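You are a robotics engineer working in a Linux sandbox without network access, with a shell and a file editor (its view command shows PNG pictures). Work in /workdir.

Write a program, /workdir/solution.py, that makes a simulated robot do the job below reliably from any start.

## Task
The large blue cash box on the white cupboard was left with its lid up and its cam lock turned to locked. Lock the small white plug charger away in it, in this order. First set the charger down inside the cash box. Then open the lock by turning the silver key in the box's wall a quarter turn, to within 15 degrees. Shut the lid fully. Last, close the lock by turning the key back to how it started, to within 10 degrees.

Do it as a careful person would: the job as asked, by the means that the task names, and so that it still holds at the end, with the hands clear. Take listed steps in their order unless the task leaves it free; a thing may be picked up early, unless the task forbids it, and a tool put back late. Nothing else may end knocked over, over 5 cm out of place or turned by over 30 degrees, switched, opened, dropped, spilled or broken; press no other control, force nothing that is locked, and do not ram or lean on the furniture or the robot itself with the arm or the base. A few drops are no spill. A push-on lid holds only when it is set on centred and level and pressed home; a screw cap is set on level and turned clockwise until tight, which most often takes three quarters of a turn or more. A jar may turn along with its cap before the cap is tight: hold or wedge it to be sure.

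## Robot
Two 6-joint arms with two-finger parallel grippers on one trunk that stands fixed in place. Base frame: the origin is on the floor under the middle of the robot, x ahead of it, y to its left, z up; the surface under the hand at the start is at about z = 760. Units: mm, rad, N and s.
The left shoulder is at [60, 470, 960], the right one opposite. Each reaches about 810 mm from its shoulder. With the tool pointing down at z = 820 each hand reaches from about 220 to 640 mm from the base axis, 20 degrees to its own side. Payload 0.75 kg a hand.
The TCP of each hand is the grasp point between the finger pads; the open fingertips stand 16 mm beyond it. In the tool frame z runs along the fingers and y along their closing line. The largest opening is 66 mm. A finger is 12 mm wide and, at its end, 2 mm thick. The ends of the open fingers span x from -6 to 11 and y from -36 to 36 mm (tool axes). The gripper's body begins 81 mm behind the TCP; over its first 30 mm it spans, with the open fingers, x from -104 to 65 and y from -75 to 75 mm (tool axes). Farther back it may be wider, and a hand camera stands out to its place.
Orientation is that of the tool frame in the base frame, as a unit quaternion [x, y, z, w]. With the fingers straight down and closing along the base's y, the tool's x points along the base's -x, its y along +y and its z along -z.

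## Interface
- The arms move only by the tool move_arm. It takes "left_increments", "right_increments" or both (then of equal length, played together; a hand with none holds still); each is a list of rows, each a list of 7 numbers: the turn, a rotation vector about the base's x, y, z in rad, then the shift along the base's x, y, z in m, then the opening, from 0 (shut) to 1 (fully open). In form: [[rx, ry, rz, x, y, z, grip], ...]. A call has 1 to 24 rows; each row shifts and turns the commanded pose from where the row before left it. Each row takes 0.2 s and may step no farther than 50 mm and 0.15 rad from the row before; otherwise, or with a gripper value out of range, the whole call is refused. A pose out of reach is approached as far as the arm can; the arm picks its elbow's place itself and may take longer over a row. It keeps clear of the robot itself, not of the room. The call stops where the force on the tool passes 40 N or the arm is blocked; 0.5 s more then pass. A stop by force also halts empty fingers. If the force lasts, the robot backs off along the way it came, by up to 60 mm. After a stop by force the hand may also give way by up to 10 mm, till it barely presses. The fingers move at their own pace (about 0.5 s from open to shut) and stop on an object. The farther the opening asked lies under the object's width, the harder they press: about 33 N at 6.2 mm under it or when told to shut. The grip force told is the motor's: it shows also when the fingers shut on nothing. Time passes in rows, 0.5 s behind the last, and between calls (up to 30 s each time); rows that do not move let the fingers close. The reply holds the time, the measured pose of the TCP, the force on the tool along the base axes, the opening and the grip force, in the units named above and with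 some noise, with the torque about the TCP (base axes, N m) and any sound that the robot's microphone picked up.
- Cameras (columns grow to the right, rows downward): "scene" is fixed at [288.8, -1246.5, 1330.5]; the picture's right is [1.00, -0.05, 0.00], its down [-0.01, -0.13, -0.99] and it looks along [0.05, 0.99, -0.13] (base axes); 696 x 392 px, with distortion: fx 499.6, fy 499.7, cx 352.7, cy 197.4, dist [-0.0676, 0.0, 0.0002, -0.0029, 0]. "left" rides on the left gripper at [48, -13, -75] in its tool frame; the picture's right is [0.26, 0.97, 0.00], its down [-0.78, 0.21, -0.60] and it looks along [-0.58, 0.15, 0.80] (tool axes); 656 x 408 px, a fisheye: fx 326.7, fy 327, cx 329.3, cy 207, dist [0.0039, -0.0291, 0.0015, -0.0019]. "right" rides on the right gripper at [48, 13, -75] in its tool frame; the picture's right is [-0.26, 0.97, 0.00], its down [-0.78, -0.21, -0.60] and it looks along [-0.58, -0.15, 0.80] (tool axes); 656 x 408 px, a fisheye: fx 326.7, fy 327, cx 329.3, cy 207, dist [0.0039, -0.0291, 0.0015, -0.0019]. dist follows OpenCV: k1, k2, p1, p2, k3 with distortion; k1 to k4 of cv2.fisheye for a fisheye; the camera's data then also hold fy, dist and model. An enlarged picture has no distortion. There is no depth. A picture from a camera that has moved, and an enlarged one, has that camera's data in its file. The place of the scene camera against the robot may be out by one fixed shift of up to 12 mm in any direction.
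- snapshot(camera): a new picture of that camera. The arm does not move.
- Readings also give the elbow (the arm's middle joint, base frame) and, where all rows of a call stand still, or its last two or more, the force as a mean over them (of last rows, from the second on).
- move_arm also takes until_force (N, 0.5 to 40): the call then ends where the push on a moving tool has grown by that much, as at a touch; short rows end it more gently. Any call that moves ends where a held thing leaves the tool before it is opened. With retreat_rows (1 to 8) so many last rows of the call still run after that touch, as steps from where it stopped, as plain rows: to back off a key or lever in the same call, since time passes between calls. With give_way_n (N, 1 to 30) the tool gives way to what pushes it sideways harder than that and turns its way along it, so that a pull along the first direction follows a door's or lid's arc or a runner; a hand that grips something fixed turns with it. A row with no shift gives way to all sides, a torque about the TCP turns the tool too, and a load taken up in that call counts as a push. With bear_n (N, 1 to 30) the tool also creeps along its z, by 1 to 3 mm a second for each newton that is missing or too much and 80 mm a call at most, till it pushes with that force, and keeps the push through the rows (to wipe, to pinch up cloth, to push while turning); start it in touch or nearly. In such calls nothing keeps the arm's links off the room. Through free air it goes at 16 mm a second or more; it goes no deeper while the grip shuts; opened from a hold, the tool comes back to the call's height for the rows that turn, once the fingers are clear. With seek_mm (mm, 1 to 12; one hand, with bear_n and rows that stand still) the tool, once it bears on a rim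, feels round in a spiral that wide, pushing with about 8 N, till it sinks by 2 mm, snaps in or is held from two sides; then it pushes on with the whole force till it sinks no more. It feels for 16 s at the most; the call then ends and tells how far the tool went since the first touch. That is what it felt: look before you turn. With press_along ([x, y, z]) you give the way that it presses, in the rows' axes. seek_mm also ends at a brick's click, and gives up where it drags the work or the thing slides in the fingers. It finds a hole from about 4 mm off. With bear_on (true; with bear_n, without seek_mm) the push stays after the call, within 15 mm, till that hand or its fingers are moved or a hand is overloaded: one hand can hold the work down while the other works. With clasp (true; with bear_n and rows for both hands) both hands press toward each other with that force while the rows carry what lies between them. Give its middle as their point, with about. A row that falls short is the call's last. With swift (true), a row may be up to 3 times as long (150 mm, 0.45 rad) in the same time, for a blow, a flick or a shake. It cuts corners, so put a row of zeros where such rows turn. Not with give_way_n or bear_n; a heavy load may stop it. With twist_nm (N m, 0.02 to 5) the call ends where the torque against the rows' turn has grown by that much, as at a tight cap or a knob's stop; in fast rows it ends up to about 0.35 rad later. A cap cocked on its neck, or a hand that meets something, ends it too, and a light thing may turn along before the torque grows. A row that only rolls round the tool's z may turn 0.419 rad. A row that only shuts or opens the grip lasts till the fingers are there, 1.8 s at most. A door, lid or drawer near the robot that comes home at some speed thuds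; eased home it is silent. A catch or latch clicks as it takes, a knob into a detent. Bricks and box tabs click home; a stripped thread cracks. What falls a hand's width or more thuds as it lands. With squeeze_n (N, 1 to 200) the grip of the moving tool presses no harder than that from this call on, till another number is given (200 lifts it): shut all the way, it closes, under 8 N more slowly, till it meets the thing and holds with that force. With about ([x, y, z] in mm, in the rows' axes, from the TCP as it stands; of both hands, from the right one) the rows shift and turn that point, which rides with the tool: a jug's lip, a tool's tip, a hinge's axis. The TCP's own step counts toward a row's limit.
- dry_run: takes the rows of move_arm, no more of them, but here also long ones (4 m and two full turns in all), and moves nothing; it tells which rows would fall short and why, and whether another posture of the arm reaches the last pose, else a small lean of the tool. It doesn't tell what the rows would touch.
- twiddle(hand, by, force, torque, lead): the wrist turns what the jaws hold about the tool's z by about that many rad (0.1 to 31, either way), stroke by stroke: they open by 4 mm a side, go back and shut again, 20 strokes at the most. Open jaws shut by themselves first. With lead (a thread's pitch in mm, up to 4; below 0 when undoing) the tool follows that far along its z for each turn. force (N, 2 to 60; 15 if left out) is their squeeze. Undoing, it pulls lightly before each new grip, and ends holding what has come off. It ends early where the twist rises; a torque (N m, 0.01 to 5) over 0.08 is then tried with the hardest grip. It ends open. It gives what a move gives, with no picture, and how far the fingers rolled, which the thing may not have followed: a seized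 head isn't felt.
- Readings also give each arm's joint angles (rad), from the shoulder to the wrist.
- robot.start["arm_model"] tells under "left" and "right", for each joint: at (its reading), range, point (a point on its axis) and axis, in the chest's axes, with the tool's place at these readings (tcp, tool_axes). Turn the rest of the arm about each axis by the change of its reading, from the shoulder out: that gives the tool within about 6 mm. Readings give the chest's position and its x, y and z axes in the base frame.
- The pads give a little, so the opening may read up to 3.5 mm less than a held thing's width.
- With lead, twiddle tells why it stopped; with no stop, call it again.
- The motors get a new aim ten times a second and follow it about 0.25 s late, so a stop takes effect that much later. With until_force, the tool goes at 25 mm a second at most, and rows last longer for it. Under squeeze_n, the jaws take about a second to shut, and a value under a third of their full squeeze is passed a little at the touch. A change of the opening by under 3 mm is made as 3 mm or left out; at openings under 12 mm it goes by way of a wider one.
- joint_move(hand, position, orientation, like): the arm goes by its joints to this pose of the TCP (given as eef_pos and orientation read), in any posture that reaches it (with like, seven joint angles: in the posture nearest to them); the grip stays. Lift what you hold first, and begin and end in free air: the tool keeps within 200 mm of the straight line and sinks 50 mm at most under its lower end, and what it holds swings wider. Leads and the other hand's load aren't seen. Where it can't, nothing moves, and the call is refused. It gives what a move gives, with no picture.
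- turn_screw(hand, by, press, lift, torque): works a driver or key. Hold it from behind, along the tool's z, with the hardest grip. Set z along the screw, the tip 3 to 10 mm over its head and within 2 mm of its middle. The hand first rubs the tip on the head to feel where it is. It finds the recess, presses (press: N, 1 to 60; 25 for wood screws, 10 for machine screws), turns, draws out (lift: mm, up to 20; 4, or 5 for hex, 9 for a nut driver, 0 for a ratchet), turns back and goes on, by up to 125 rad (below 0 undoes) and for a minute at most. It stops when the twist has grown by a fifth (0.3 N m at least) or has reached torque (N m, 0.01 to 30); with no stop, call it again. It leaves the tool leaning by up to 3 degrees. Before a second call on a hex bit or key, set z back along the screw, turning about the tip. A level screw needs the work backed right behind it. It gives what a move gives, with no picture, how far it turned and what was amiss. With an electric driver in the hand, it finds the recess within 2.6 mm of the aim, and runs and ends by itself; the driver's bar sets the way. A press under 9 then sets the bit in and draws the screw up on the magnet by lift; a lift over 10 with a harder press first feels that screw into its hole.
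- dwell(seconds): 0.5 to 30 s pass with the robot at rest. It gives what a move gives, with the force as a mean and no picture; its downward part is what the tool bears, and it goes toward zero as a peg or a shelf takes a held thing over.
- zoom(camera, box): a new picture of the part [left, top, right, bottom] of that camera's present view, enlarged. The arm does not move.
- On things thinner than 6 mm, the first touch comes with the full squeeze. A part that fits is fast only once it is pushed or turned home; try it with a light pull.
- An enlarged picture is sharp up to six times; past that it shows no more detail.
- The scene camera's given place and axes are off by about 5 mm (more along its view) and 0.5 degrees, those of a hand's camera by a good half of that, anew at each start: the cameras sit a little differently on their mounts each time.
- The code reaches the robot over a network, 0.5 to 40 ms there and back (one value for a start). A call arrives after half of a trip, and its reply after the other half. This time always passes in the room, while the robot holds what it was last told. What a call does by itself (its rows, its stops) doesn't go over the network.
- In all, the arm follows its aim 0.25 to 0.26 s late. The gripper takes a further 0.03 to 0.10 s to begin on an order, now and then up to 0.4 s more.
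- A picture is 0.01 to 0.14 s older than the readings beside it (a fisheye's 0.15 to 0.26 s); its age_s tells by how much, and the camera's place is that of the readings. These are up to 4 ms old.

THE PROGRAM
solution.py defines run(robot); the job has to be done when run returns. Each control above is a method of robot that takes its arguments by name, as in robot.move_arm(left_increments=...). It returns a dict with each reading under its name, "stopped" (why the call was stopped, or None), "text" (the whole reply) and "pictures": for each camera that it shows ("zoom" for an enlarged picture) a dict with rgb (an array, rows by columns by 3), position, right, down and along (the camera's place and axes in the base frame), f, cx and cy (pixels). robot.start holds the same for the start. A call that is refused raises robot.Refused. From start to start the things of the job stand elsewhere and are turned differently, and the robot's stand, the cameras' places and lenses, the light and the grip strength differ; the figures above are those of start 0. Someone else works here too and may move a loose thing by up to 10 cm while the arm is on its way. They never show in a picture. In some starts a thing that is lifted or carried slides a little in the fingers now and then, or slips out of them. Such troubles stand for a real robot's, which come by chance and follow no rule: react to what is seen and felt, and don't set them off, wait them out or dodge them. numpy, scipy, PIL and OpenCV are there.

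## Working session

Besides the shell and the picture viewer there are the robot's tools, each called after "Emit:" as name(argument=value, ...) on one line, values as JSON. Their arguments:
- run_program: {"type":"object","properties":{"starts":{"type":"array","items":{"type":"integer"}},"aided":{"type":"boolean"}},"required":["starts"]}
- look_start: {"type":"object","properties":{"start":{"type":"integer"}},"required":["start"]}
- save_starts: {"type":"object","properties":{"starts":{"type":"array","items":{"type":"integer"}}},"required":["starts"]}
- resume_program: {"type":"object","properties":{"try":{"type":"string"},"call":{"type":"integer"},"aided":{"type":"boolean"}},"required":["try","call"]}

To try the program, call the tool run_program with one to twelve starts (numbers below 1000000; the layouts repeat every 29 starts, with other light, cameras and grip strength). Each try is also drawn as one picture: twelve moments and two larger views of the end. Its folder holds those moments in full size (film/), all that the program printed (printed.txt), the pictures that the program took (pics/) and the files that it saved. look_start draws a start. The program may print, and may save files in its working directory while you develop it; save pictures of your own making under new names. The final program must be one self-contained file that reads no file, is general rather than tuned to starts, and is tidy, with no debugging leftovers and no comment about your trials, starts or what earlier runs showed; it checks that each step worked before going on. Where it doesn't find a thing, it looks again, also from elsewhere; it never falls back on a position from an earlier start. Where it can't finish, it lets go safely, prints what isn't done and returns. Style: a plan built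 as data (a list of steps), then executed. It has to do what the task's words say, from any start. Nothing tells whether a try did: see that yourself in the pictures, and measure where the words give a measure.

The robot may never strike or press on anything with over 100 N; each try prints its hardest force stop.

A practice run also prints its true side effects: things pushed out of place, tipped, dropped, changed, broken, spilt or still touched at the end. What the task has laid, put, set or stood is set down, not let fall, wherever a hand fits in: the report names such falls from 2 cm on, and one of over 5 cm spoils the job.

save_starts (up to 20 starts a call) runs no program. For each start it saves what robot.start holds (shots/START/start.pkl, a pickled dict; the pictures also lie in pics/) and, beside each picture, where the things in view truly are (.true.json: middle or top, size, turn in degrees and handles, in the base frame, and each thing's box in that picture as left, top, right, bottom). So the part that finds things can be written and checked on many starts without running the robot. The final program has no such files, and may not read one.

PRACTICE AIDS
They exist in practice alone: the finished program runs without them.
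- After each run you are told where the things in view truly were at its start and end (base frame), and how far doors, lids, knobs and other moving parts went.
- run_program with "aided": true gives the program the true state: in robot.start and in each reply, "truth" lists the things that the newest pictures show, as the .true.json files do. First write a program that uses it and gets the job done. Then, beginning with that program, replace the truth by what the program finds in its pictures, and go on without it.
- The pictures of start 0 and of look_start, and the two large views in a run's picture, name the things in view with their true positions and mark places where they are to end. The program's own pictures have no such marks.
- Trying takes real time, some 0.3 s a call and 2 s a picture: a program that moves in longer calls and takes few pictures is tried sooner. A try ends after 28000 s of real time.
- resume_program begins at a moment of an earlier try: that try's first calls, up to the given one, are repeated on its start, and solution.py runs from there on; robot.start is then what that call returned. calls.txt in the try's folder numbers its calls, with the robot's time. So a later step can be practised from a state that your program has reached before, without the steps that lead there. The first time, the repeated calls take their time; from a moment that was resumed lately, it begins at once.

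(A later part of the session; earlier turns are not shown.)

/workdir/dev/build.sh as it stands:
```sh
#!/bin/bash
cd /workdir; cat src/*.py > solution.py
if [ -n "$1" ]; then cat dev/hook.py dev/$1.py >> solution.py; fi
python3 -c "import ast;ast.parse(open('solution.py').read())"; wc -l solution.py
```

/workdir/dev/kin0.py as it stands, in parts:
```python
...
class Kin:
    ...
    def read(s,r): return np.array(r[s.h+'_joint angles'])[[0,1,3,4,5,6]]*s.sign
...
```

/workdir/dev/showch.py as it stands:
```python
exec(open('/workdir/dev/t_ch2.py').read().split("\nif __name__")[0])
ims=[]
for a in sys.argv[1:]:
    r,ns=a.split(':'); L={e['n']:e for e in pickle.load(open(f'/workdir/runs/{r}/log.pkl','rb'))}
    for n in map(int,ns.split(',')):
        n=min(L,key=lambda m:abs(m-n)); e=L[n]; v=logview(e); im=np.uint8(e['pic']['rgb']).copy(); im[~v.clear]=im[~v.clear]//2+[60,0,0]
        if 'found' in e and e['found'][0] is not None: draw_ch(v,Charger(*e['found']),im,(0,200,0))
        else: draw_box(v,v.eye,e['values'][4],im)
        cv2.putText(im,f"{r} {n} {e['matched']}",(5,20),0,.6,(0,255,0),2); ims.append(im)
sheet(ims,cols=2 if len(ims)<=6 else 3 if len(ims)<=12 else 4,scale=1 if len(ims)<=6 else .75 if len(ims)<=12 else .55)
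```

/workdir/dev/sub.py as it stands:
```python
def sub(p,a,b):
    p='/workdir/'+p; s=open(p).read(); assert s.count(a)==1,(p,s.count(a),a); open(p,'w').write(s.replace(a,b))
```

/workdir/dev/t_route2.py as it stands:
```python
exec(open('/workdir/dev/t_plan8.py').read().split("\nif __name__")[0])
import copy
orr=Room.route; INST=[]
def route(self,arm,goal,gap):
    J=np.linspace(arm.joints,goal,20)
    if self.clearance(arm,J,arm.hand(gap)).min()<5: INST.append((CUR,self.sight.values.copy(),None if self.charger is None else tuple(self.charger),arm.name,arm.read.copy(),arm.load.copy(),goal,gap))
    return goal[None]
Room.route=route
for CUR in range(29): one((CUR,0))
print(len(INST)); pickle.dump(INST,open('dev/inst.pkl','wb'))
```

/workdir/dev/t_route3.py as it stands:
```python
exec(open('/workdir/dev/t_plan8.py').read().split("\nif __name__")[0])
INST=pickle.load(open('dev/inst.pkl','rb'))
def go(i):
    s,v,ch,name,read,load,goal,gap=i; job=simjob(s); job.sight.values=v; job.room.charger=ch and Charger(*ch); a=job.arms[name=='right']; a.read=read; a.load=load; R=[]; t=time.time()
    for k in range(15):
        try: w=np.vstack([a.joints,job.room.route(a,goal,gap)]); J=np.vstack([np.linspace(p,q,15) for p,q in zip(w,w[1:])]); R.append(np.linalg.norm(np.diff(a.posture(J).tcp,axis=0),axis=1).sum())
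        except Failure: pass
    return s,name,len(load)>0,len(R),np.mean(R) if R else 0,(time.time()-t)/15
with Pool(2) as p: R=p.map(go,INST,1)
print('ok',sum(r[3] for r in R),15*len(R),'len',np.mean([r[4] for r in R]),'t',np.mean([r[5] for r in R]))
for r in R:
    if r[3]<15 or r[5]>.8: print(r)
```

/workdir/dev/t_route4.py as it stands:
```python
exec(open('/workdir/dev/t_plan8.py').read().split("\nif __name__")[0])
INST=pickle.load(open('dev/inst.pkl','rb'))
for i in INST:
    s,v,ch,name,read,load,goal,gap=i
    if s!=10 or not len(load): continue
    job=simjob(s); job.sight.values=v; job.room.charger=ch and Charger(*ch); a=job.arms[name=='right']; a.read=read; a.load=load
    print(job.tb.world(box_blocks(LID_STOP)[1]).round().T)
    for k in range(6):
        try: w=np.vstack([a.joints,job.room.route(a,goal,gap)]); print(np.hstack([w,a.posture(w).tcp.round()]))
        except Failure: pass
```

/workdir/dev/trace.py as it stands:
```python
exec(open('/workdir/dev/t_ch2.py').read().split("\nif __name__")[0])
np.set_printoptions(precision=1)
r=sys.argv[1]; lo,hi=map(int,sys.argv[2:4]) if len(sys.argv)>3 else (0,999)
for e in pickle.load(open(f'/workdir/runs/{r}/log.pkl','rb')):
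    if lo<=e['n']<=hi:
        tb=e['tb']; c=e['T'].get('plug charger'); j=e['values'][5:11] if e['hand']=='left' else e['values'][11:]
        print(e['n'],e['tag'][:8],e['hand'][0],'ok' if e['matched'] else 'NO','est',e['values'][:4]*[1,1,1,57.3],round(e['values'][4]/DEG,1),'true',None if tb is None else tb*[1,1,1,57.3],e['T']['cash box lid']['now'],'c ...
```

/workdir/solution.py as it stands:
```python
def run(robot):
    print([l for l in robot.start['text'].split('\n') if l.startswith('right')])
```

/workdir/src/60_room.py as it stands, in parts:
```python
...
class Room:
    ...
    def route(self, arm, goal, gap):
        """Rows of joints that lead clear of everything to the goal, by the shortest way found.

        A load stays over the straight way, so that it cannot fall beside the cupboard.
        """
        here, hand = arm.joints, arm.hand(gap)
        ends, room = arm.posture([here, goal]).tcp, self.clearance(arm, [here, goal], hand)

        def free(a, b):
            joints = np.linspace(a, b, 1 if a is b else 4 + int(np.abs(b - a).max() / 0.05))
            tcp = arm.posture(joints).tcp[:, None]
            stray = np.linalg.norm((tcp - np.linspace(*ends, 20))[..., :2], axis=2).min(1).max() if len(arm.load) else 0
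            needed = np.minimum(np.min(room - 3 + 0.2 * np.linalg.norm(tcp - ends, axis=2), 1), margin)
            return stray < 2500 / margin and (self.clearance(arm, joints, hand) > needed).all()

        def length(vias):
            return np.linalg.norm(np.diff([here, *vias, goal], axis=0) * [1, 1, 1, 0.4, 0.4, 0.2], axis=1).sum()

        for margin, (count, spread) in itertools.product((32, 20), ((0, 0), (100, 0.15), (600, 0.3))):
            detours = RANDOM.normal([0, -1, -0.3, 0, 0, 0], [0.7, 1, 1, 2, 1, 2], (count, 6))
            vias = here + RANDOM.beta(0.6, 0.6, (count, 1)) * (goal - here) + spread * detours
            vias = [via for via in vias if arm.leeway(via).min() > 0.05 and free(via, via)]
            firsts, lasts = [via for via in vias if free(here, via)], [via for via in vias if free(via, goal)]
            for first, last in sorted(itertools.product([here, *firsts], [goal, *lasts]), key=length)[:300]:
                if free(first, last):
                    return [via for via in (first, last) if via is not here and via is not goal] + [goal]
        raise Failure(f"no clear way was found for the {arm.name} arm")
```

View /workdir/dev/p.png

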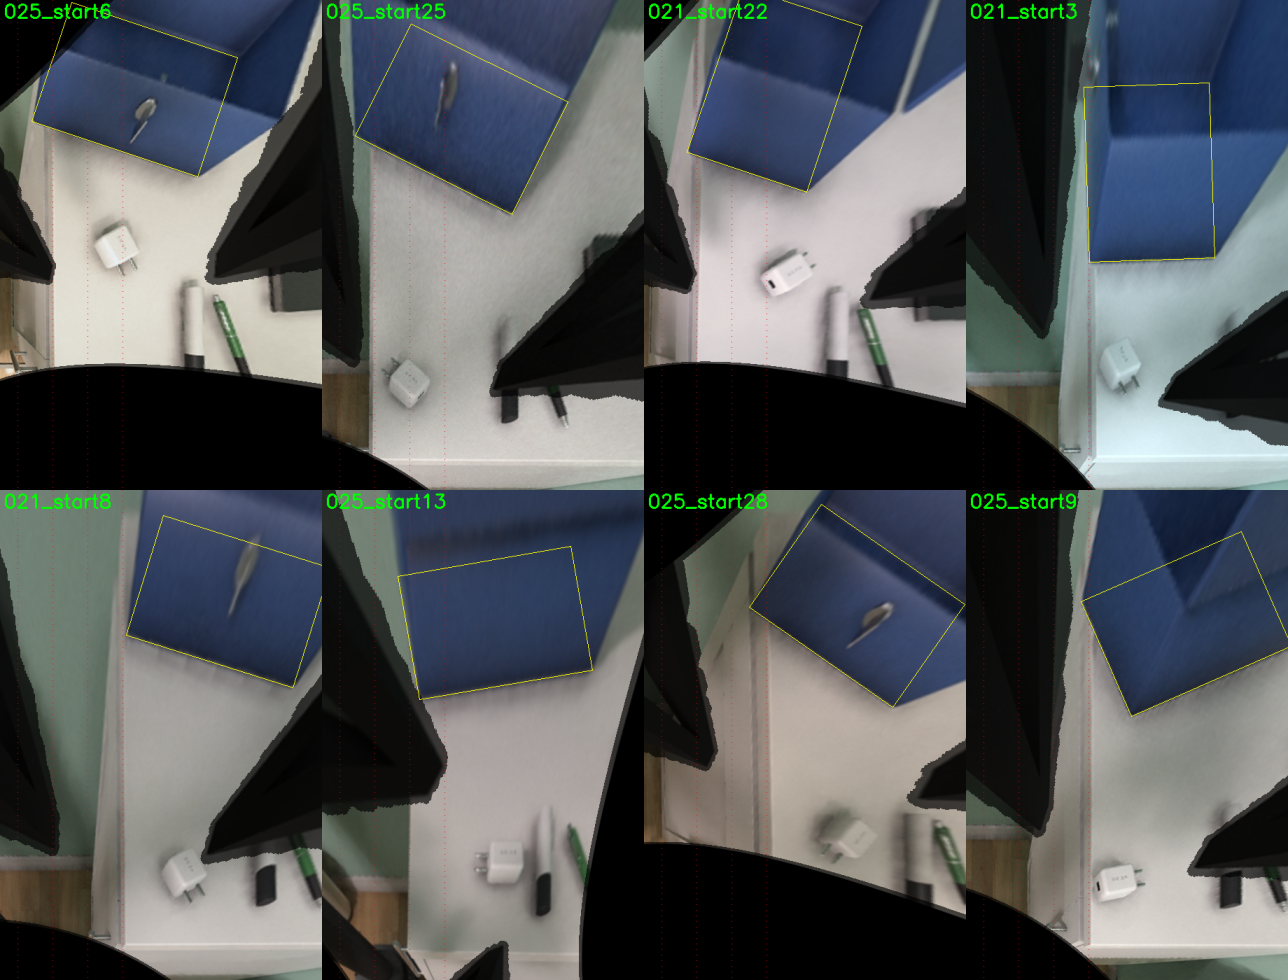

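```bash
cd /workdir && export OMP_NUM_THREADS=1 OPENBLAS_NUM_THREADS=1 && python3 dev/t_route2.py && python3 dev/t_route3.py; sed -i 's/s!=10 or/s!=13 or/' dev/t_route4.py; python3 dev/t_route4.py
```

```text
31
ok 463 465 len 381.6080160182114 t 0.3741497449977424
(13, 'left', False, 15, np.float64(803.342414296994), 1.8631102085113525)
(13, 'left', True, 13, np.float64(878.8829949382841), 1.0958153088887532)
[[ 445.  447.  694.  695.  437.  438.  685.  687.]
 [  56.   50.  102.   96.  102.   96.  149.  143.]
 [1147. 1145. 1147. 1145.  969.  968.  969.  968.]]
[[  -1.      0.75    0.84    0.49    1.14    2.07  472.    -15.    973.  ]
 [  -1.14    0.74    0.62    0.44    1.3     2.07  400.    -66.   1043.  ]
 [  -0.66    0.19    0.64    0.16    0.61    2.33  496.    158.   1470.  ]
 [  -0.52    0.53    1.11    0.32    0.95    2.58  613.    210.   1006.  ]]
[[  -1.      0.75    0.84    0.49    1.14    2.07  472.    -15.    973.  ]
 [  -1.15    0.5     1.02    0.57    0.78    2.23  393.    -86.   1097.  ]
 [  -0.64    0.33    0.78    0.6     0.76    2.55  589.    175.   1322.  ]
 [  -0.52    0.53    1.11    0.32    0.95    2.58  613.    210.   1006.  ]]
[[  -1.      0.75    0.84    0.49    1.14    2.07  472.    -15.    973.  ]
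 [  -1.17    0.64    0.7     0.9     1.01    1.82  433.    -74.   1152.  ]
 [  -0.5     0.37    0.62    0.84    0.72    1.84  623.    271.   1392.  ]
 [  -0.52    0.53    1.11    0.32    0.95    2.58  613.    210.   1006.  ]]
[[  -1.      0.75    0.84    0.49    1.14    2.07  472.    -15.    973.  ]
 [  -1.13    0.61    0.76    0.47    0.86    2.12  408.   -106.   1126.  ]
 [  -0.73    0.22    0.86    0.3     1.29    2.23  487.    162.   1245.  ]
 [  -0.52    0.53    1.11    0.32    0.95    2.58  613.    210.   1006.  ]]
```

```bash
cd /workdir && export OMP_NUM_THREADS=1 OPENBLAS_NUM_THREADS=1 && python3 - <<'E'
exec(open('dev/sub.py').read())
sub('src/60_room.py','(600, 0.3)','(1200, 0.3)')
E
dev/build.sh x3
```

```text
1552 solution.py
```

Emit:
run_program(starts=[29,31,36,40,44,45,46,49,50,53], aided=true)

```text
start 29: the program ran to its end; ended at 110 s after 37 calls; force stops 0; side effects: none; picture: runs/027_start29/film.png
truly, at the start (base frame, mm): plug charger middle [504.0, 48.0, 907.0], turned -38.0 degrees; cash box key middle [411.0, 225.0, 948.0], turned to 0.0 degrees (shut 0.0, open 90.0); cash box lid middle [595.0, 231.0, 1060.0], turned to 85.0 degrees (shut 0.0, open 105.0); cash box middle [509.0, 228.0, 930.0], turned -88.0 degrees
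truly, at the end (base frame, mm): plug charger middle [504.0, 48.0, 907.0], turned -38.0 degrees; cash box top [518.0, 228.0, 898.0], turned -88.0 degrees; cash box key middle [411.0, 225.0, 948.0], turned to 0.0 degrees (shut 0.0, open 90.0); cash box lid middle [508.0, 228.0, 975.0], turned to 3.7 degrees (shut 0.0, open 105.0); cash box middle [509.0, 228.0, 930.0], turned -88.0 degrees
truly, parts that move: cash box key turns from 0 (shut) to 90 (open) degrees: 0 at the start, 0 to 0 on the way, 0 at the end; cash box lid turns from 0 (shut) to 105 (open) degrees: 85 at the start, 3.5 to 85 on the way, 3.7 at the end
see the box with the other hand: the check was not passed
tip the lid back to its stop: no hand can tip the lid back
tip the lid back to its stop: no hand can tip the lid back
tip the lid back to its stop: no hand can tip the lid back
tip the lid back to its stop: no hand can tip the lid back
tip_lid_back False n 34 t 102 key 0 lid 3.2 [true box [510. 228.] 1.9 lid 3.6 key 0.0]
Not done: tip the lid back to its stop; set the charger down in the box; have the key within reach; open the lock; shut the lid; close the lock; take the hands clear
unmatched [(8, 'gauge_o'), (11, 'gauge_o'), (15, 'gauge_o')]

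start 31: the program ran to its end; ended at 246 s after 109 calls; force stops 0; side effects: none; picture: runs/027_start31/film.png
truly, at the start (base frame, mm): plug charger middle [446.0, -79.0, 907.0], turned -64.0 degrees; cash box key middle [498.0, 163.0, 948.0], turned to -0.0 degrees (shut 0.0, open 90.0); cash box lid middle [544.0, 341.0, 1060.0], turned to 85.0 degrees (shut 0.0, open 105.0); cash box middle [523.0, 258.0, 930.0], turned -15.0 degrees
truly, at the end (base frame, mm): cash box key middle [497.0, 166.0, 948.0], turned to 0.0 degrees (shut 0.0, open 90.0); cash box lid middle [524.0, 260.0, 969.0], turned to -0.0 degrees (shut 0.0, open 105.0); cash box middle [524.0, 260.0, 930.0], turned -16.0 degrees
truly, parts that move: cash box key turns from 0 (shut) to 90 (open) degrees: -0 at the start, -0 to 90 on the way, 0 at the end; cash box lid turns from 0 (shut) to 105 (open) degrees: 85 at the start, -0 to 105 on the way, -0 at the end; ink pad lid turns from 0 (shut) to 115 (open) degrees: 110 at the start, 110 to 110 on the way, 110 at the end; packing cupboard door turns from 0 (shut) to 108 (open) degrees: 0 at the start, 0 to 0 on the way, 0 at the end
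  ch 23l r200 s0.46 [-5.  2. -0.] 4;  ch 25l r100 s0.50 [-5. -1. -0.] 2;
 move l 2.5+2.0 lean 36 tilt 5 skew 0;  tr 27? s0.13 d13;set the charger down in the box: the charger is not where it was seen
  ch 32r r200 s0.53 [-4.  1. -0.] 4;  ch 34r r100 s0.44 [-3. -1. -0.] 4;
 move l 2.4+0.9 lean 24 tilt 0 skew 0;  tr 37? s0.47 d8;  tr 39? s0.44 d3;  gap 41 34.8;  tr 51 s0.59 d5;  gap 69 2.2;open_lock True n 74 t 166 key 90 lid 105.0 [true box [524. 261.] 75.0 lid 105.0 key 90.0]
  gap 101 5.9;close_lock True n 106 t 236 key 0 lid -0.0 [true box [524. 261.] 74.3 lid -0.0 key 0.0]
The charger is locked away.
unmatched [(27, 'stow_ch'), (37, 'stow_ch'), (39, 'stow_ch')]

start 36: the program ran to its end; ended at 194 s after 93 calls; force stops 0; side effects: none; picture: runs/027_start36/film.png
truly, at the start (base frame, mm): plug charger middle [505.0, -40.0, 907.0], turned -114.0 degrees; cash box key middle [498.0, 188.0, 948.0], turned to 0.0 degrees (shut 0.0, open 90.0); cash box lid middle [591.0, 348.0, 1060.0], turned to 85.0 degrees (shut 0.0, open 105.0); cash box middle [547.0, 273.0, 930.0], turned -30.0 degrees
truly, at the end (base frame, mm): cash box key middle [498.0, 191.0, 948.0], turned to 0.0 degrees (shut 0.0, open 90.0); cash box lid middle [549.0, 274.0, 969.0], turned to -0.0 degrees (shut 0.0, open 105.0); cash box middle [549.0, 274.0, 930.0], turned -32.0 degrees
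truly, parts that move: cash box key turns from 0 (shut) to 90 (open) degrees: 0 at the start, 0 to 90 on the way, 0 at the end; cash box lid turns from 0 (shut) to 105 (open) degrees: 85 at the start, -0 to 105 on the way, -0 at the end; packing cupboard door turns from 0 (shut) to 108 (open) degrees: 0 at the start, 0 to 0 on the way, 0 at the end
  ch 23l r200 s0.58 [-3. -3. -0.] -2;  ch 25l r100 s0.59 [-4. -3. -0.] -2;
 move l 5.6+2.1 lean 36 tilt -20 skew 10;  tr 27? s0.57 d7;  tr 29? s0.61 d2;  gap 31 39.0;  tr 42 s0.56 d8;  gap 54 3.0;open_lock True n 59 t 122 key 91 lid 104.4 [true box [549. 276.] 58.3 lid 105.0 key 90.0]
  gap 85 6.2;close_lock True n 90 t 186 key -1 lid 0.1 [true box [550. 276.] 58.3 lid -0.0 key 0.0]
The charger is locked away.
unmatched [(27, 'stow_ch'), (29, 'stow_ch')]

start 40: the program ran to its end; ended at 249 s after 112 calls; force stops 0; side effects: none; picture: runs/027_start40/film.png
truly, at the start (base frame, mm): plug charger middle [513.0, -110.0, 907.0], turned 67.0 degrees; cash box top [533.0, 180.0, 898.0], turned -91.0 degrees; cash box key middle [426.0, 182.0, 948.0], turned to -0.0 degrees (shut 0.0, open 90.0); cash box lid middle [610.0, 178.0, 1060.0], turned to 85.0 degrees (shut 0.0, open 105.0); cash box middle [524.0, 180.0, 930.0], turned -91.0 degrees
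truly, at the end (base frame, mm): cash box key middle [430.0, 187.0, 948.0], turned to 0.0 degrees (shut 0.0, open 90.0); cash box lid middle [527.0, 182.0, 969.0], turned to -0.0 degrees (shut 0.0, open 105.0); cash box middle [527.0, 182.0, 930.0], turned -93.0 degrees
truly, parts that move: cash box key turns from 0 (shut) to 90 (open) degrees: -0 at the start, -0 to 90 on the way, 0 at the end; cash box lid turns from 0 (shut) to 105 (open) degrees: 85 at the start, -0 to 105 on the way, -0 at the end; ink pad lid turns from 0 (shut) to 115 (open) degrees: 110 at the start, 110 to 110 on the way, 110 at the end; packing cupboard door turns from 0 (shut) to 108 (open) degrees: 0 at the start, 0 to 0 on the way, 0 at the end
  ch 20l r200 s0.38 [-1. -6. -0.] 0;  ch 22l r100 s0.32 [-3. -4. -0.] 8;
 move r 2.0+7.6 lean 36 tilt 0 skew 0;  tr 27? s0.48 d7;  tr 29? s0.49 d3;  gap 31 35.0;
 move l 3.1+1.2 lean 24 tilt 5 skew 0;  tr 45? s0.50 d6;  tr 47? s0.41 d7;  gap 49 35.8;  tr 61 s0.56 d6;  gap 73 2.0;open_lock True n 78 t 174 key 90 lid 105.0 [true box [527. 182.] -2.8 lid 105.0 key 90.0]
  gap 104 5.9;close_lock True n 109 t 240 key 0 lid 0.1 [true box [529. 182.] -2.8 lid -0.0 key 0.0]
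The charger is locked away.
unmatched [(27, 'stow_ch'), (29, 'stow_ch'), (45, 'stow_ch'), (47, 'stow_ch')]

start 44: the program ran to its end; ended at 180 s after 87 calls; force stops 0; side effects: none; picture: runs/027_start44/film.png
truly, at the start (base frame, mm): plug charger middle [506.0, -42.0, 907.0], turned 135.0 degrees; cash box key middle [446.0, 221.0, 948.0], turned to -0.0 degrees (shut 0.0, open 90.0); cash box lid middle [628.0, 245.0, 1060.0], turned to 85.0 degrees (shut 0.0, open 105.0); cash box middle [543.0, 234.0, 930.0], turned -82.0 degrees
truly, at the end (base frame, mm): cash box key middle [451.0, 222.0, 948.0], turned to 0.0 degrees (shut 0.0, open 90.0); cash box lid middle [547.0, 233.0, 969.0], turned to -0.0 degrees (shut 0.0, open 105.0); cash box middle [548.0, 233.0, 930.0], turned -83.0 degrees
truly, parts that move: cash box key turns from 0 (shut) to 90 (open) degrees: -0 at the start, -0 to 90 on the way, 0 at the end; cash box lid turns from 0 (shut) to 105 (open) degrees: 85 at the start, -0 to 105 on the way, -0 at the end; ink pad lid turns from 0 (shut) to 115 (open) degrees: 110 at the start, 110 to 110 on the way, 110 at the end; packing cupboard door turns from 0 (shut) to 108 (open) degrees: 0 at the start, 0 to 0 on the way, 0 at the end
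  ch 18l r200 s0.37 [-3. -4. -0.] 6;  ch 20l r100 s0.39 [-1. -4. -0.] -9;
 move l 2.8+1.8 lean 36 tilt 5 skew 0;  tr 22? s0.47 d3;set the charger down in the box: the left arm cannot reach that far

 move l 3.0+1.8 lean 36 tilt 0 skew -10;  tr 26? s0.55 d1;  tr 28? s0.68 d1;  gap 30 36.3;  tr 39 s0.65 d2;  gap 50 2.0;open_lock True n 55 t 108 key 90 lid 105.0 [true box [550. 233.] 6.3 lid 105.0 key 90.0]
  gap 79 6.3;close_lock True n 84 t 172 key 1 lid 0.2 [true box [550. 233.] 6.3 lid -0.0 key 0.0]
The charger is locked away.
unmatched [(22, 'stow_ch'), (26, 'stow_ch'), (28, 'stow_ch')]

start 45: the program ran to its end; ended at 230 s after 105 calls; force stops 0; side effects: none; picture: runs/027_start45/film.png
truly, at the start (base frame, mm): plug charger middle [492.0, -81.0, 907.0], turned -150.0 degrees; cash box top [551.0, 220.0, 898.0], turned -92.0 degrees; cash box key middle [444.0, 224.0, 948.0], turned to -0.0 degrees (shut 0.0, open 90.0); cash box lid middle [628.0, 216.0, 1060.0], turned to 85.0 degrees (shut 0.0, open 105.0); cash box middle [542.0, 220.0, 930.0], turned -92.0 degrees
truly, at the end (base frame, mm): cash box key middle [449.0, 224.0, 948.0], turned to 0.0 degrees (shut 0.0, open 90.0); cash box lid middle [546.0, 218.0, 969.0], turned to -0.0 degrees (shut 0.0, open 105.0); cash box middle [546.0, 218.0, 930.0], turned -94.0 degrees
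truly, parts that move: cash box key turns from 0 (shut) to 90 (open) degrees: -0 at the start, -0 to 90 on the way, 0 at the end; cash box lid turns from 0 (shut) to 105 (open) degrees: 85 at the start, -0 to 105 on the way, -0 at the end; ink pad lid turns from 0 (shut) to 115 (open) degrees: 110 at the start, 110 to 110 on the way, 110 at the end; postal scale tare button slides from 0 (shut) to 2 (open) mm: -0 at the start, -0 to -0 on the way, -0 at the end; packing cupboard door turns from 0 (shut) to 108 (open) degrees: 0 at the start, 0 to 0 on the way, 0 at the end
  ch 20l r200 s0.33 [-1. -3. -0.] 0;  ch 22l r100 s0.35 [-0. -3. -0.] -1;
 move r 1.9+7.0 lean 36 tilt 0 skew 0;  tr 27 s0.60 d1;  tr 29 s0.59 d1;  gap 31 35.1;
 move l 1.7+1.1 lean 24 tilt 5 skew 0;  tr 43 s0.53 d8;  tr 45? s0.46 d2;  gap 47 35.7;  tr 56 s0.30 d4;  gap 68 2.0;open_lock True n 73 t 156 key 90 lid 105.1 [true box [548. 218.] -3.8 lid 105.0 key 90.0]
  gap 97 6.4;close_lock True n 102 t 221 key 1 lid 0.1 [true box [548. 218.] -3.5 lid -0.0 key 0.0]
The charger is locked away.
unmatched [(45, 'stow_ch')]

start 46: the program ran to its end; ended at 238 s after 108 calls; force stops 0; side effects: none; picture: runs/027_start46/film.png
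truly, at the start (base frame, mm): plug charger middle [488.0, -132.0, 907.0], turned 96.0 degrees; cash box key middle [461.0, 180.0, 948.0], turned to 0.0 degrees (shut 0.0, open 90.0); cash box lid middle [645.0, 180.0, 1060.0], turned to 85.0 degrees (shut 0.0, open 105.0)
truly, at the end (base frame, mm): cash box key middle [463.0, 182.0, 948.0], turned to 0.0 degrees (shut 0.0, open 90.0); cash box lid middle [560.0, 180.0, 969.0], turned to -0.0 degrees (shut 0.0, open 105.0)
truly, parts that move: cash box key turns from 0 (shut) to 90 (open) degrees: 0 at the start, 0 to 90 on the way, 0 at the end; cash box lid turns from 0 (shut) to 105 (open) degrees: 85 at the start, -0 to 105 on the way, -0 at the end; ink pad lid turns from 0 (shut) to 115 (open) degrees: 110 at the start, 110 to 110 on the way, 110 at the end; packing cupboard door turns from 0 (shut) to 108 (open) degrees: 0 at the start, 0 to 0 on the way, 0 at the end
  ch 20l r200 s0.19 [165. 172.  -0.] -71;  ch 24r r200 s0.57 [-2. -8. -0.] -1;  ch 26r r100 s0.56 [-2. -7. -0.] -2;
 move r 1.9+8.6 lean 36 tilt 0 skew 0;  tr 29? s0.46 d4;  tr 31? s0.44 d4;  gap 33 34.9;
 move l 2.2+2.1 lean 36 tilt 0 skew 0;  tr 47? s0.52 d5;  tr 49? s0.55 d3;  gap 51 34.9;  tr 62 s0.70 d7;  gap 73 1.9;open_lock True n 78 t 167 key 90 lid 104.7 [true box [562. 181.] -1.3 lid 105.0 key 90.0]
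  gap 100 6.5;close_lock True n 105 t 228 key 0 lid 0.0 [true box [562. 181.] -0.9 lid -0.0 key 0.0]
The charger is locked away.
unmatched [(29, 'stow_ch'), (31, 'stow_ch'), (47, 'stow_ch'), (49, 'stow_ch')]

start 49: the program ran to its end; ended at 259 s after 118 calls; force stops 0; side effects: none; picture: runs/027_start49/film.png
truly, at the start (base frame, mm): plug charger middle [516.0, -37.0, 907.0], turned 122.0 degrees; cash box key middle [483.0, 222.0, 948.0], turned to -0.0 degrees (shut 0.0, open 90.0); cash box lid middle [667.0, 202.0, 1060.0], turned to 85.0 degrees (shut 0.0, open 105.0)
truly, at the end (base frame, mm): cash box key middle [482.0, 221.0, 948.0], turned to 0.0 degrees (shut 0.0, open 90.0); cash box lid middle [579.0, 211.0, 969.0], turned to -0.0 degrees (shut 0.0, open 105.0)
truly, parts that move: cash box key turns from 0 (shut) to 90 (open) degrees: -0 at the start, -0 to 90 on the way, 0 at the end; cash box lid turns from 0 (shut) to 105 (open) degrees: 85 at the start, -0 to 105 on the way, -0 at the end; ink pad lid turns from 0 (shut) to 115 (open) degrees: 110 at the start, 110 to 110 on the way, 110 at the end; postal scale tare button slides from 0 (shut) to 2 (open) mm: -0 at the start, -0 to -0 on the way, -0 at the end; packing cupboard door turns from 0 (shut) to 108 (open) degrees: 0 at the start, 0 to 0 on the way, 0 at the end
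  ch 23l r200 s0.34 [-2. -5. -0.] 8;  ch 25l r100 s0.43 [-3. -4. -0.] -6;
 move l 3.2+2.0 lean 36 tilt -10 skew 0;  tr 27? s0.11 d0;set the charger down in the box: the charger is not where it was seen
  ch 31l r200 s0.32 [-3. -5. -0.] -178;  ch 33l r100 s0.36 [-4. -5. -0.] -6;
 move r 2.5+12.8 lean 36 tilt 10 skew 0;  tr 37? s0.56 d7;  tr 39? s0.54 d2;  gap 41 36.6;
 move l 2.6+2.1 lean 36 tilt 10 skew 0;  tr 54? s0.52 d2;  tr 56? s0.45 d2;  gap 58 37.0;  tr 69 s0.69 d6;  gap 81 1.9;open_lock True n 86 t 184 key 90 lid 105.3 [true box [583. 211.] -7.3 lid 105.0 key 90.0]
  gap 110 6.6;close_lock True n 115 t 249 key 2 lid -0.0 [true box [581. 210.] -6.3 lid -0.0 key 0.0]
The charger is locked away.
unmatched [(27, 'stow_ch'), (37, 'stow_ch'), (39, 'stow_ch'), (54, 'stow_ch'), (56, 'stow_ch')]

start 50: the program ran to its end; ended at 184 s after 91 calls; force stops 0; side effects: none; picture: runs/027_start50/film.png
truly, at the start (base frame, mm): plug charger middle [492.0, -69.0, 907.0], turned -20.0 degrees; cash box top [555.0, 222.0, 898.0], turned -80.0 degrees; cash box key middle [449.0, 204.0, 948.0], turned to 0.0 degrees (shut 0.0, open 90.0); cash box lid middle [631.0, 235.0, 1060.0], turned to 85.0 degrees (shut 0.0, open 105.0); cash box middle [546.0, 221.0, 930.0], turned -80.0 degrees
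truly, at the end (base frame, mm): cash box key middle [448.0, 207.0, 948.0], turned to 0.0 degrees (shut 0.0, open 90.0); cash box lid middle [544.0, 221.0, 969.0], turned to -0.0 degrees (shut 0.0, open 105.0); cash box middle [544.0, 222.0, 930.0], turned -81.0 degrees
truly, parts that move: cash box key turns from 0 (shut) to 90 (open) degrees: 0 at the start, 0 to 90 on the way, 0 at the end; cash box lid turns from 0 (shut) to 105 (open) degrees: 85 at the start, -0 to 105 on the way, -0 at the end; ink pad lid turns from 0 (shut) to 115 (open) degrees: 110 at the start, 110 to 110 on the way, 110 at the end; packing cupboard door turns from 0 (shut) to 108 (open) degrees: 0 at the start, 0 to 0 on the way, 0 at the end
  ch 20l r200 s0.52 [-5. -3. -0.] 2;  ch 22l r100 s0.53 [-5. -3. -0.] 2;
 move l 2.5+1.9 lean 36 tilt 10 skew 0;  tr 26? s0.49 d3;  tr 28? s0.49 d2;  gap 30 37.0;  tr 41 s0.74 d4;  gap 52 2.0;open_lock True n 57 t 112 key 90 lid 104.7 [true box [548. 222.] 8.6 lid 105.0 key 90.0]
  gap 83 6.7;close_lock True n 88 t 176 key 1 lid 0.2 [true box [546. 222.] 8.9 lid -0.0 key 0.0]
The charger is locked away.
unmatched [(26, 'stow_ch'), (28, 'stow_ch')]

start 53: the program ran to its end; ended at 209 s after 104 calls; force stops 0; side effects: none; picture: runs/027_start53/film.png
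truly, at the start (base frame, mm): plug charger middle [434.0, -13.0, 907.0], turned -104.0 degrees; cash box key middle [411.0, 180.0, 948.0], turned to 0.0 degrees (shut 0.0, open 90.0); cash box lid middle [595.0, 180.0, 1060.0], turned to 85.0 degrees (shut 0.0, open 105.0); cash box middle [509.0, 180.0, 930.0], turned -90.0 degrees
truly, at the end (base frame, mm): cash box key middle [408.0, 185.0, 948.0], turned to 0.0 degrees (shut 0.0, open 90.0); cash box lid middle [505.0, 182.0, 969.0], turned to -0.0 degrees (shut 0.0, open 105.0); cash box middle [506.0, 182.0, 930.0], turned -92.0 degrees
truly, parts that move: cash box key turns from 0 (shut) to 90 (open) degrees: 0 at the start, 0 to 90 on the way, 0 at the end; cash box lid turns from 0 (shut) to 105 (open) degrees: 85 at the start, -0 to 105 on the way, -0 at the end; packing cupboard door turns from 0 (shut) to 108 (open) degrees: 0 at the start, 0 to 0 on the way, 0 at the end
  ch 20l r200 s0.62 [-2. -2. -0.] 0;  ch 22l r100 s0.61 [-2. -2. -0.] 1;
 move l 1.4+0.7 lean 12 tilt -10 skew 0;  tr 24 s0.75 d4;  tr 26 s0.71 d1;  gap 28 36.7;  STOP call 29 stopped in row 8 (left hand): the held thing left the tool; the commanded pose is now the measured one
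set the charger down in the box: the left arm was stopped (stopped in row 8 (left hand): the held thing left the tool; the commanded pose is now the measured one)
  ch 35l r200 s0.62 [-3. -3. -0.] 2;  ch 37l r100 s0.60 [-2. -1. -0.] 0;
 move l 2.0+0.8 lean 0 tilt -15 skew 0;  tr 39 s0.61 d2;  tr 41 s0.62 d2;  gap 43 37.6;  tr 53 s0.56 d2;  gap 65 2.0;open_lock True n 70 t 133 key 91 lid 104.9 [true box [507. 182.] -1.9 lid 105.0 key 90.0]
  gap 96 6.7;close_lock True n 101 t 200 key 1 lid 0.1 [true box [507. 182.] -1.6 lid -0.0 key 0.0]
The charger is locked away.
unmatched []
```

View /workdir/runs/027_start29/film.png

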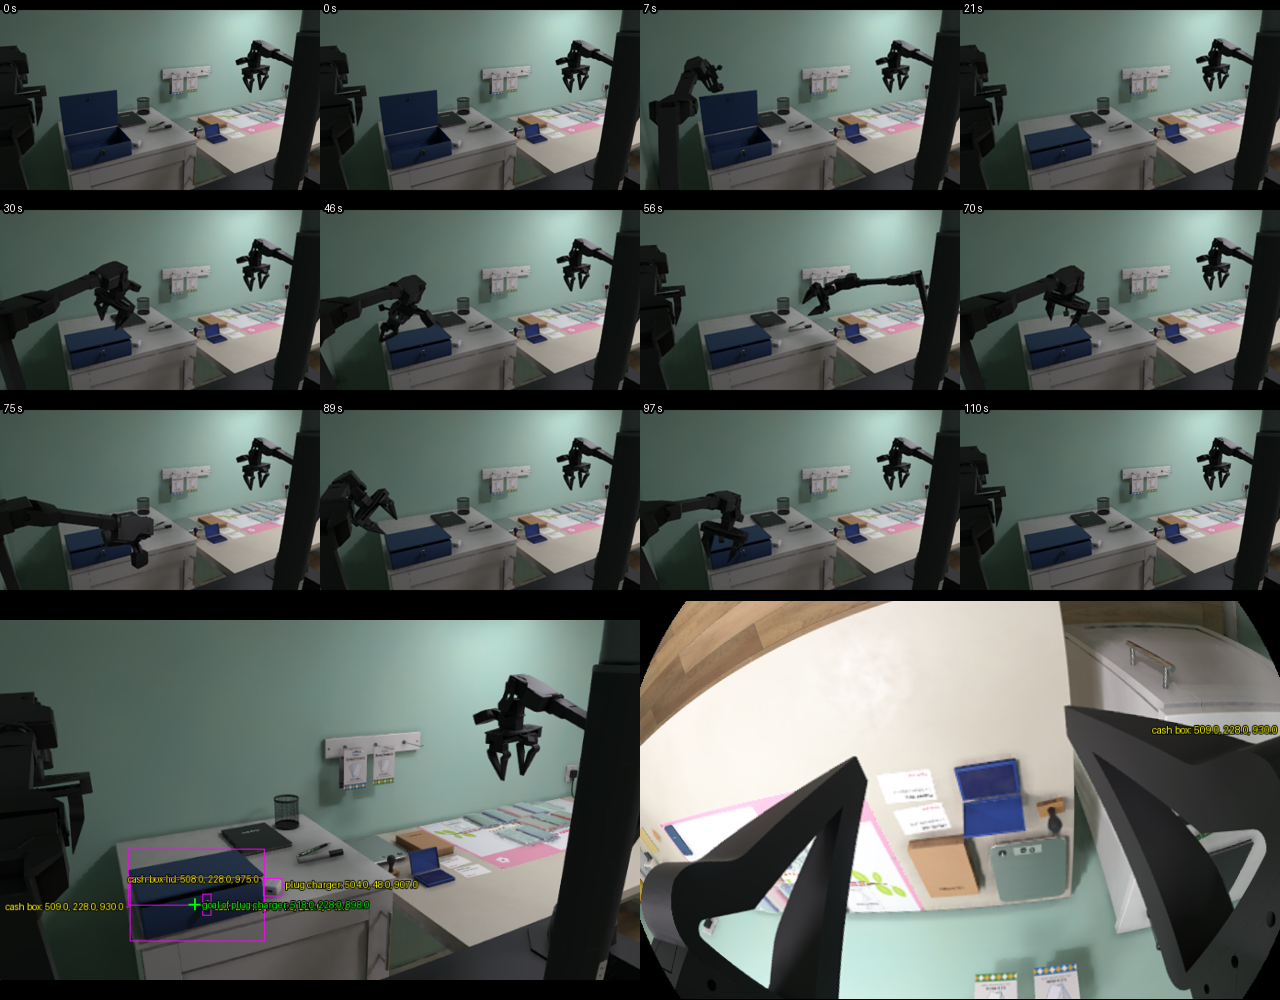

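```bash
cd /workdir && export OMP_NUM_THREADS=1 OPENBLAS_NUM_THREADS=1 && sed -i "s/e\['values'\]\[11:\]/e['values'][11:17]/" dev/trace.py && python3 dev/trace.py 027_start29 0 20 | cut -c1-200; head -16 runs/027_start29/calls.txt | tr '\n' ';'; python3 dev/showch.py 027_start29:5,8,11,15 027_start31:27 027_start49:27
```

```text
5 find_box l ok est [463.8 190.7 896.4 -87.9] 84.9 true [510.  228.  895.    1.9] 85.0 ch ([504.0, 48.0, 907.0], -38.0) j [ 0.1  0.1  0.1 -0.7  0.8 -1. ] gap 65.9
8 gauge_ot r NO est [463.8 190.7 896.4 -87.9] 84.9 true [510.  228.  895.    1.9] 3.7 ch ([504.0, 48.0, 907.0], -38.0) j [0. 0. 0. 0. 0. 0.] gap 65.9
11 gauge_ot l NO est [463.8 190.7 896.4 -87.9] 84.9 true [510.  228.  895.    1.9] 3.7 ch ([504.0, 48.0, 907.0], -38.0) j [ 0.1  0.1  0.1 -0.7  0.8 -1. ] gap 65.9
15 gauge_ot l NO est [463.8 190.7 896.4 -87.9] 84.9 true [510.  228.  895.    1.9] 3.6 ch ([504.0, 48.0, 907.0], -38.0) j [ 0.1  0.1  0.1 -0.7  0.8 -1. ] gap 65.9
16 gauge_ot l ok est [513.8 214.7 891.3   0.3] 3.1 true [510.  228.  895.    1.9] 3.5 ch ([504.0, 48.0, 907.0], -38.0) j [ 0.1  0.3  0.3 -0.8  0.1 -0.5] gap 65.9
20 gauge_ot r ok est [513.2 220.  894.1   0.5] 3.2 true [510.  228.  895.    1.9] 3.5 ch ([504.0, 48.0, 907.0], -38.0) j [-0.2  0.1  0.1 -3.6  0.8 -2.4] gap 65.9
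1 0.1 s snapshot;2 0.1 s snapshot;3 1.6 s move_arm;4 6.6 s move_arm;5 6.6 s snapshot;6 12.9 s move_arm;7 16.8 s move_arm;8 16.8 s snapshot;9 21.0 s move_arm;10 24.5 s move_arm;11 24.5 s snapshot;12 30.1 s move_arm;13 35.4 s move_arm;14 37.9 s move_arm;15 37.9 s snapshot;16 38.1 s snapshot;
```

View /workdir/dev/p.png

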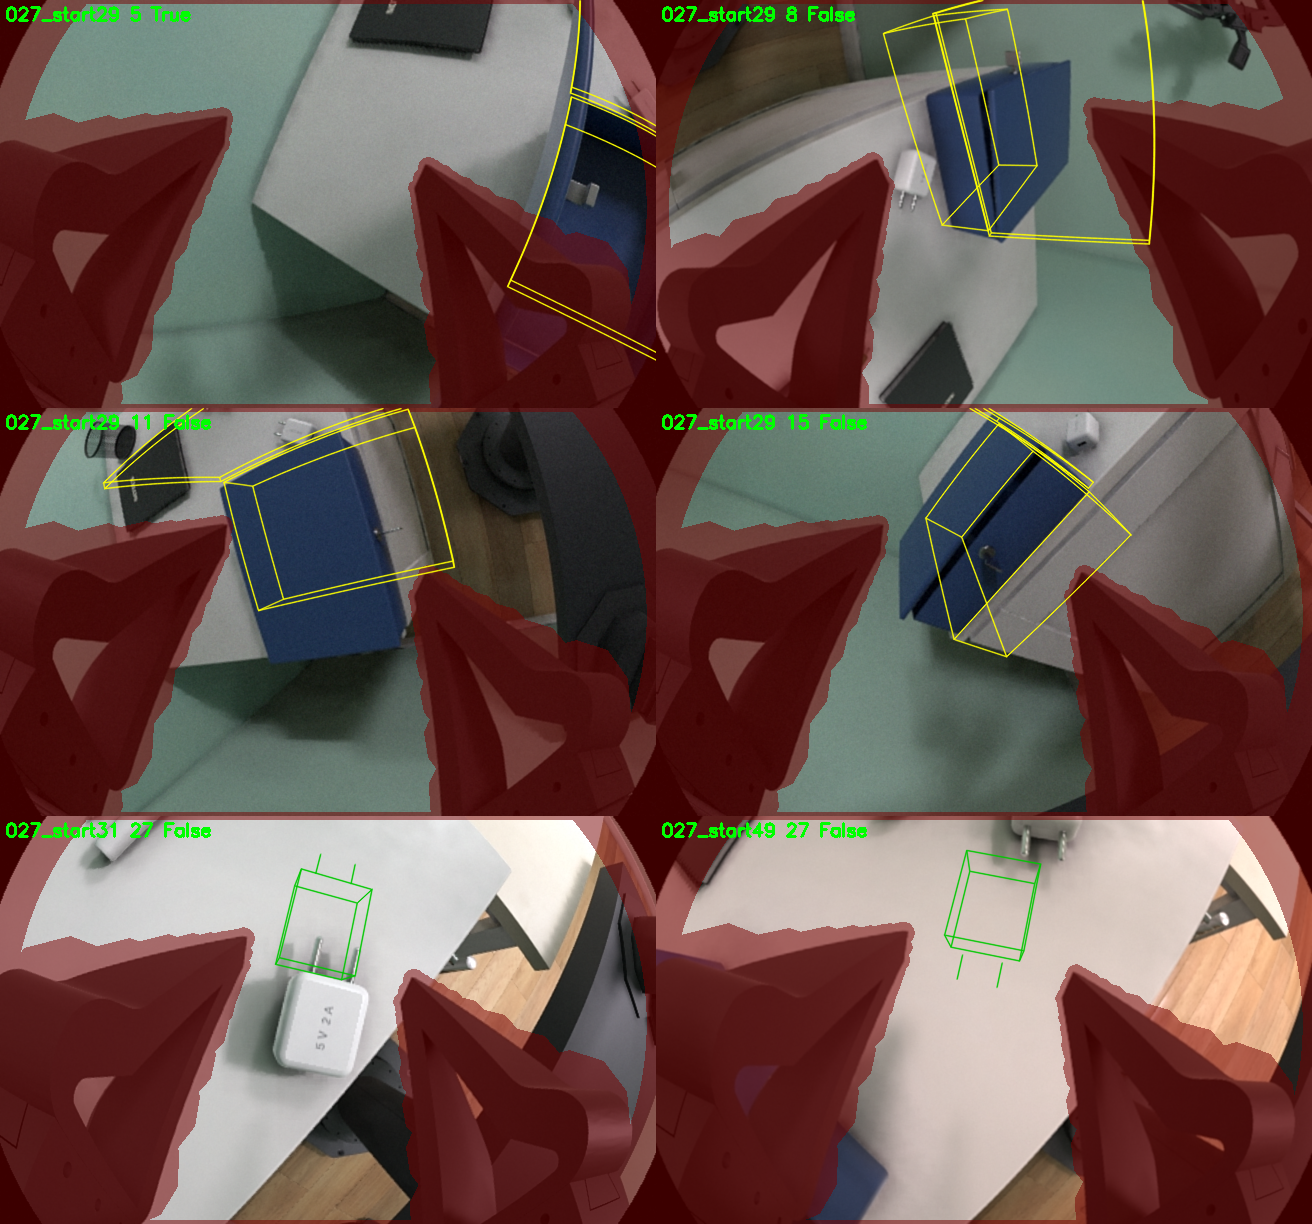

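Emit:
save_starts(starts=[29,30,31,32,33,34,35,36,37,38,39,40,41,42,43,44,45,46,47,48])

```text
shots/29: start.pkl, pics/000_scene.true.json, pics/000_right.true.json, pics/000_left.true.json
shots/30: start.pkl, pics/000_scene.true.json, pics/000_right.true.json, pics/000_left.true.json
shots/31: start.pkl, pics/000_scene.true.json, pics/000_right.true.json, pics/000_left.true.json
shots/32: start.pkl, pics/000_scene.true.json, pics/000_right.true.json, pics/000_left.true.json
shots/33: start.pkl, pics/000_scene.true.json, pics/000_right.true.json, pics/000_left.true.json
shots/34: start.pkl, pics/000_scene.true.json, pics/000_right.true.json, pics/000_left.true.json
shots/35: start.pkl, pics/000_scene.true.json, pics/000_right.true.json, pics/000_left.true.json
shots/36: start.pkl, pics/000_scene.true.json, pics/000_right.true.json, pics/000_left.true.json
shots/37: start.pkl, pics/000_scene.true.json, pics/000_right.true.json, pics/000_left.true.json
shots/38: start.pkl, pics/000_scene.true.json, pics/000_right.true.json, pics/000_left.true.json
shots/39: start.pkl, pics/000_scene.true.json, pics/000_right.true.json, pics/000_left.true.json
shots/40: start.pkl, pics/000_scene.true.json, pics/000_right.true.json, pics/000_left.true.json
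shots/41: start.pkl, pics/000_scene.true.json, pics/000_right.true.json, pics/000_left.true.json
shots/42: start.pkl, pics/000_scene.true.json, pics/000_right.true.json, pics/000_left.true.json
shots/43: start.pkl, pics/000_scene.true.json, pics/000_right.true.json, pics/000_left.true.json
shots/44: start.pkl, pics/000_scene.true.json, pics/000_right.true.json, pics/000_left.true.json
shots/45: start.pkl, pics/000_scene.true.json, pics/000_right.true.json, pics/000_left.true.json
shots/46: start.pkl, pics/000_scene.true.json, pics/000_right.true.json, pics/000_left.true.json
shots/47: start.pkl, pics/000_scene.true.json, pics/000_right.true.json, pics/000_left.true.json
shots/48: start.pkl, pics/000_scene.true.json, pics/000_right.true.json, pics/000_left.true.json
```

Emit:
save_starts(starts=[49,50,51,52,53,54,55,56,57,58,59,60,61,62,63,64,65,66,67,68])

```text
shots/49: start.pkl, pics/000_scene.true.json, pics/000_right.true.json, pics/000_left.true.json
shots/50: start.pkl, pics/000_scene.true.json, pics/000_right.true.json, pics/000_left.true.json
shots/51: start.pkl, pics/000_scene.true.json, pics/000_right.true.json, pics/000_left.true.json
shots/52: start.pkl, pics/000_scene.true.json, pics/000_right.true.json, pics/000_left.true.json
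shots/53: start.pkl, pics/000_scene.true.json, pics/000_right.true.json, pics/000_left.true.json
shots/54: start.pkl, pics/000_scene.true.json, pics/000_right.true.json, pics/000_left.true.json
shots/55: start.pkl, pics/000_scene.true.json, pics/000_right.true.json, pics/000_left.true.json
shots/56: start.pkl, pics/000_scene.true.json, pics/000_right.true.json, pics/000_left.true.json
shots/57: start.pkl, pics/000_scene.true.json, pics/000_right.true.json, pics/000_left.true.json
shots/58: start.pkl, pics/000_scene.true.json, pics/000_right.true.json, pics/000_left.true.json
shots/59: start.pkl, pics/000_scene.true.json, pics/000_right.true.json, pics/000_left.true.json
shots/60: start.pkl, pics/000_scene.true.json, pics/000_right.true.json, pics/000_left.true.json
shots/61: start.pkl, pics/000_scene.true.json, pics/000_right.true.json, pics/000_left.true.json
shots/62: start.pkl, pics/000_scene.true.json, pics/000_right.true.json, pics/000_left.true.json
shots/63: start.pkl, pics/000_scene.true.json, pics/000_right.true.json, pics/000_left.true.json
shots/64: start.pkl, pics/000_scene.true.json, pics/000_right.true.json, pics/000_left.true.json
shots/65: start.pkl, pics/000_scene.true.json, pics/000_right.true.json, pics/000_left.true.json
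shots/66: start.pkl, pics/000_scene.true.json, pics/000_right.true.json, pics/000_left.true.json
shots/67: start.pkl, pics/000_scene.true.json, pics/000_right.true.json, pics/000_left.true.json
shots/68: start.pkl, pics/000_scene.true.json, pics/000_right.true.json, pics/000_left.true.json
```

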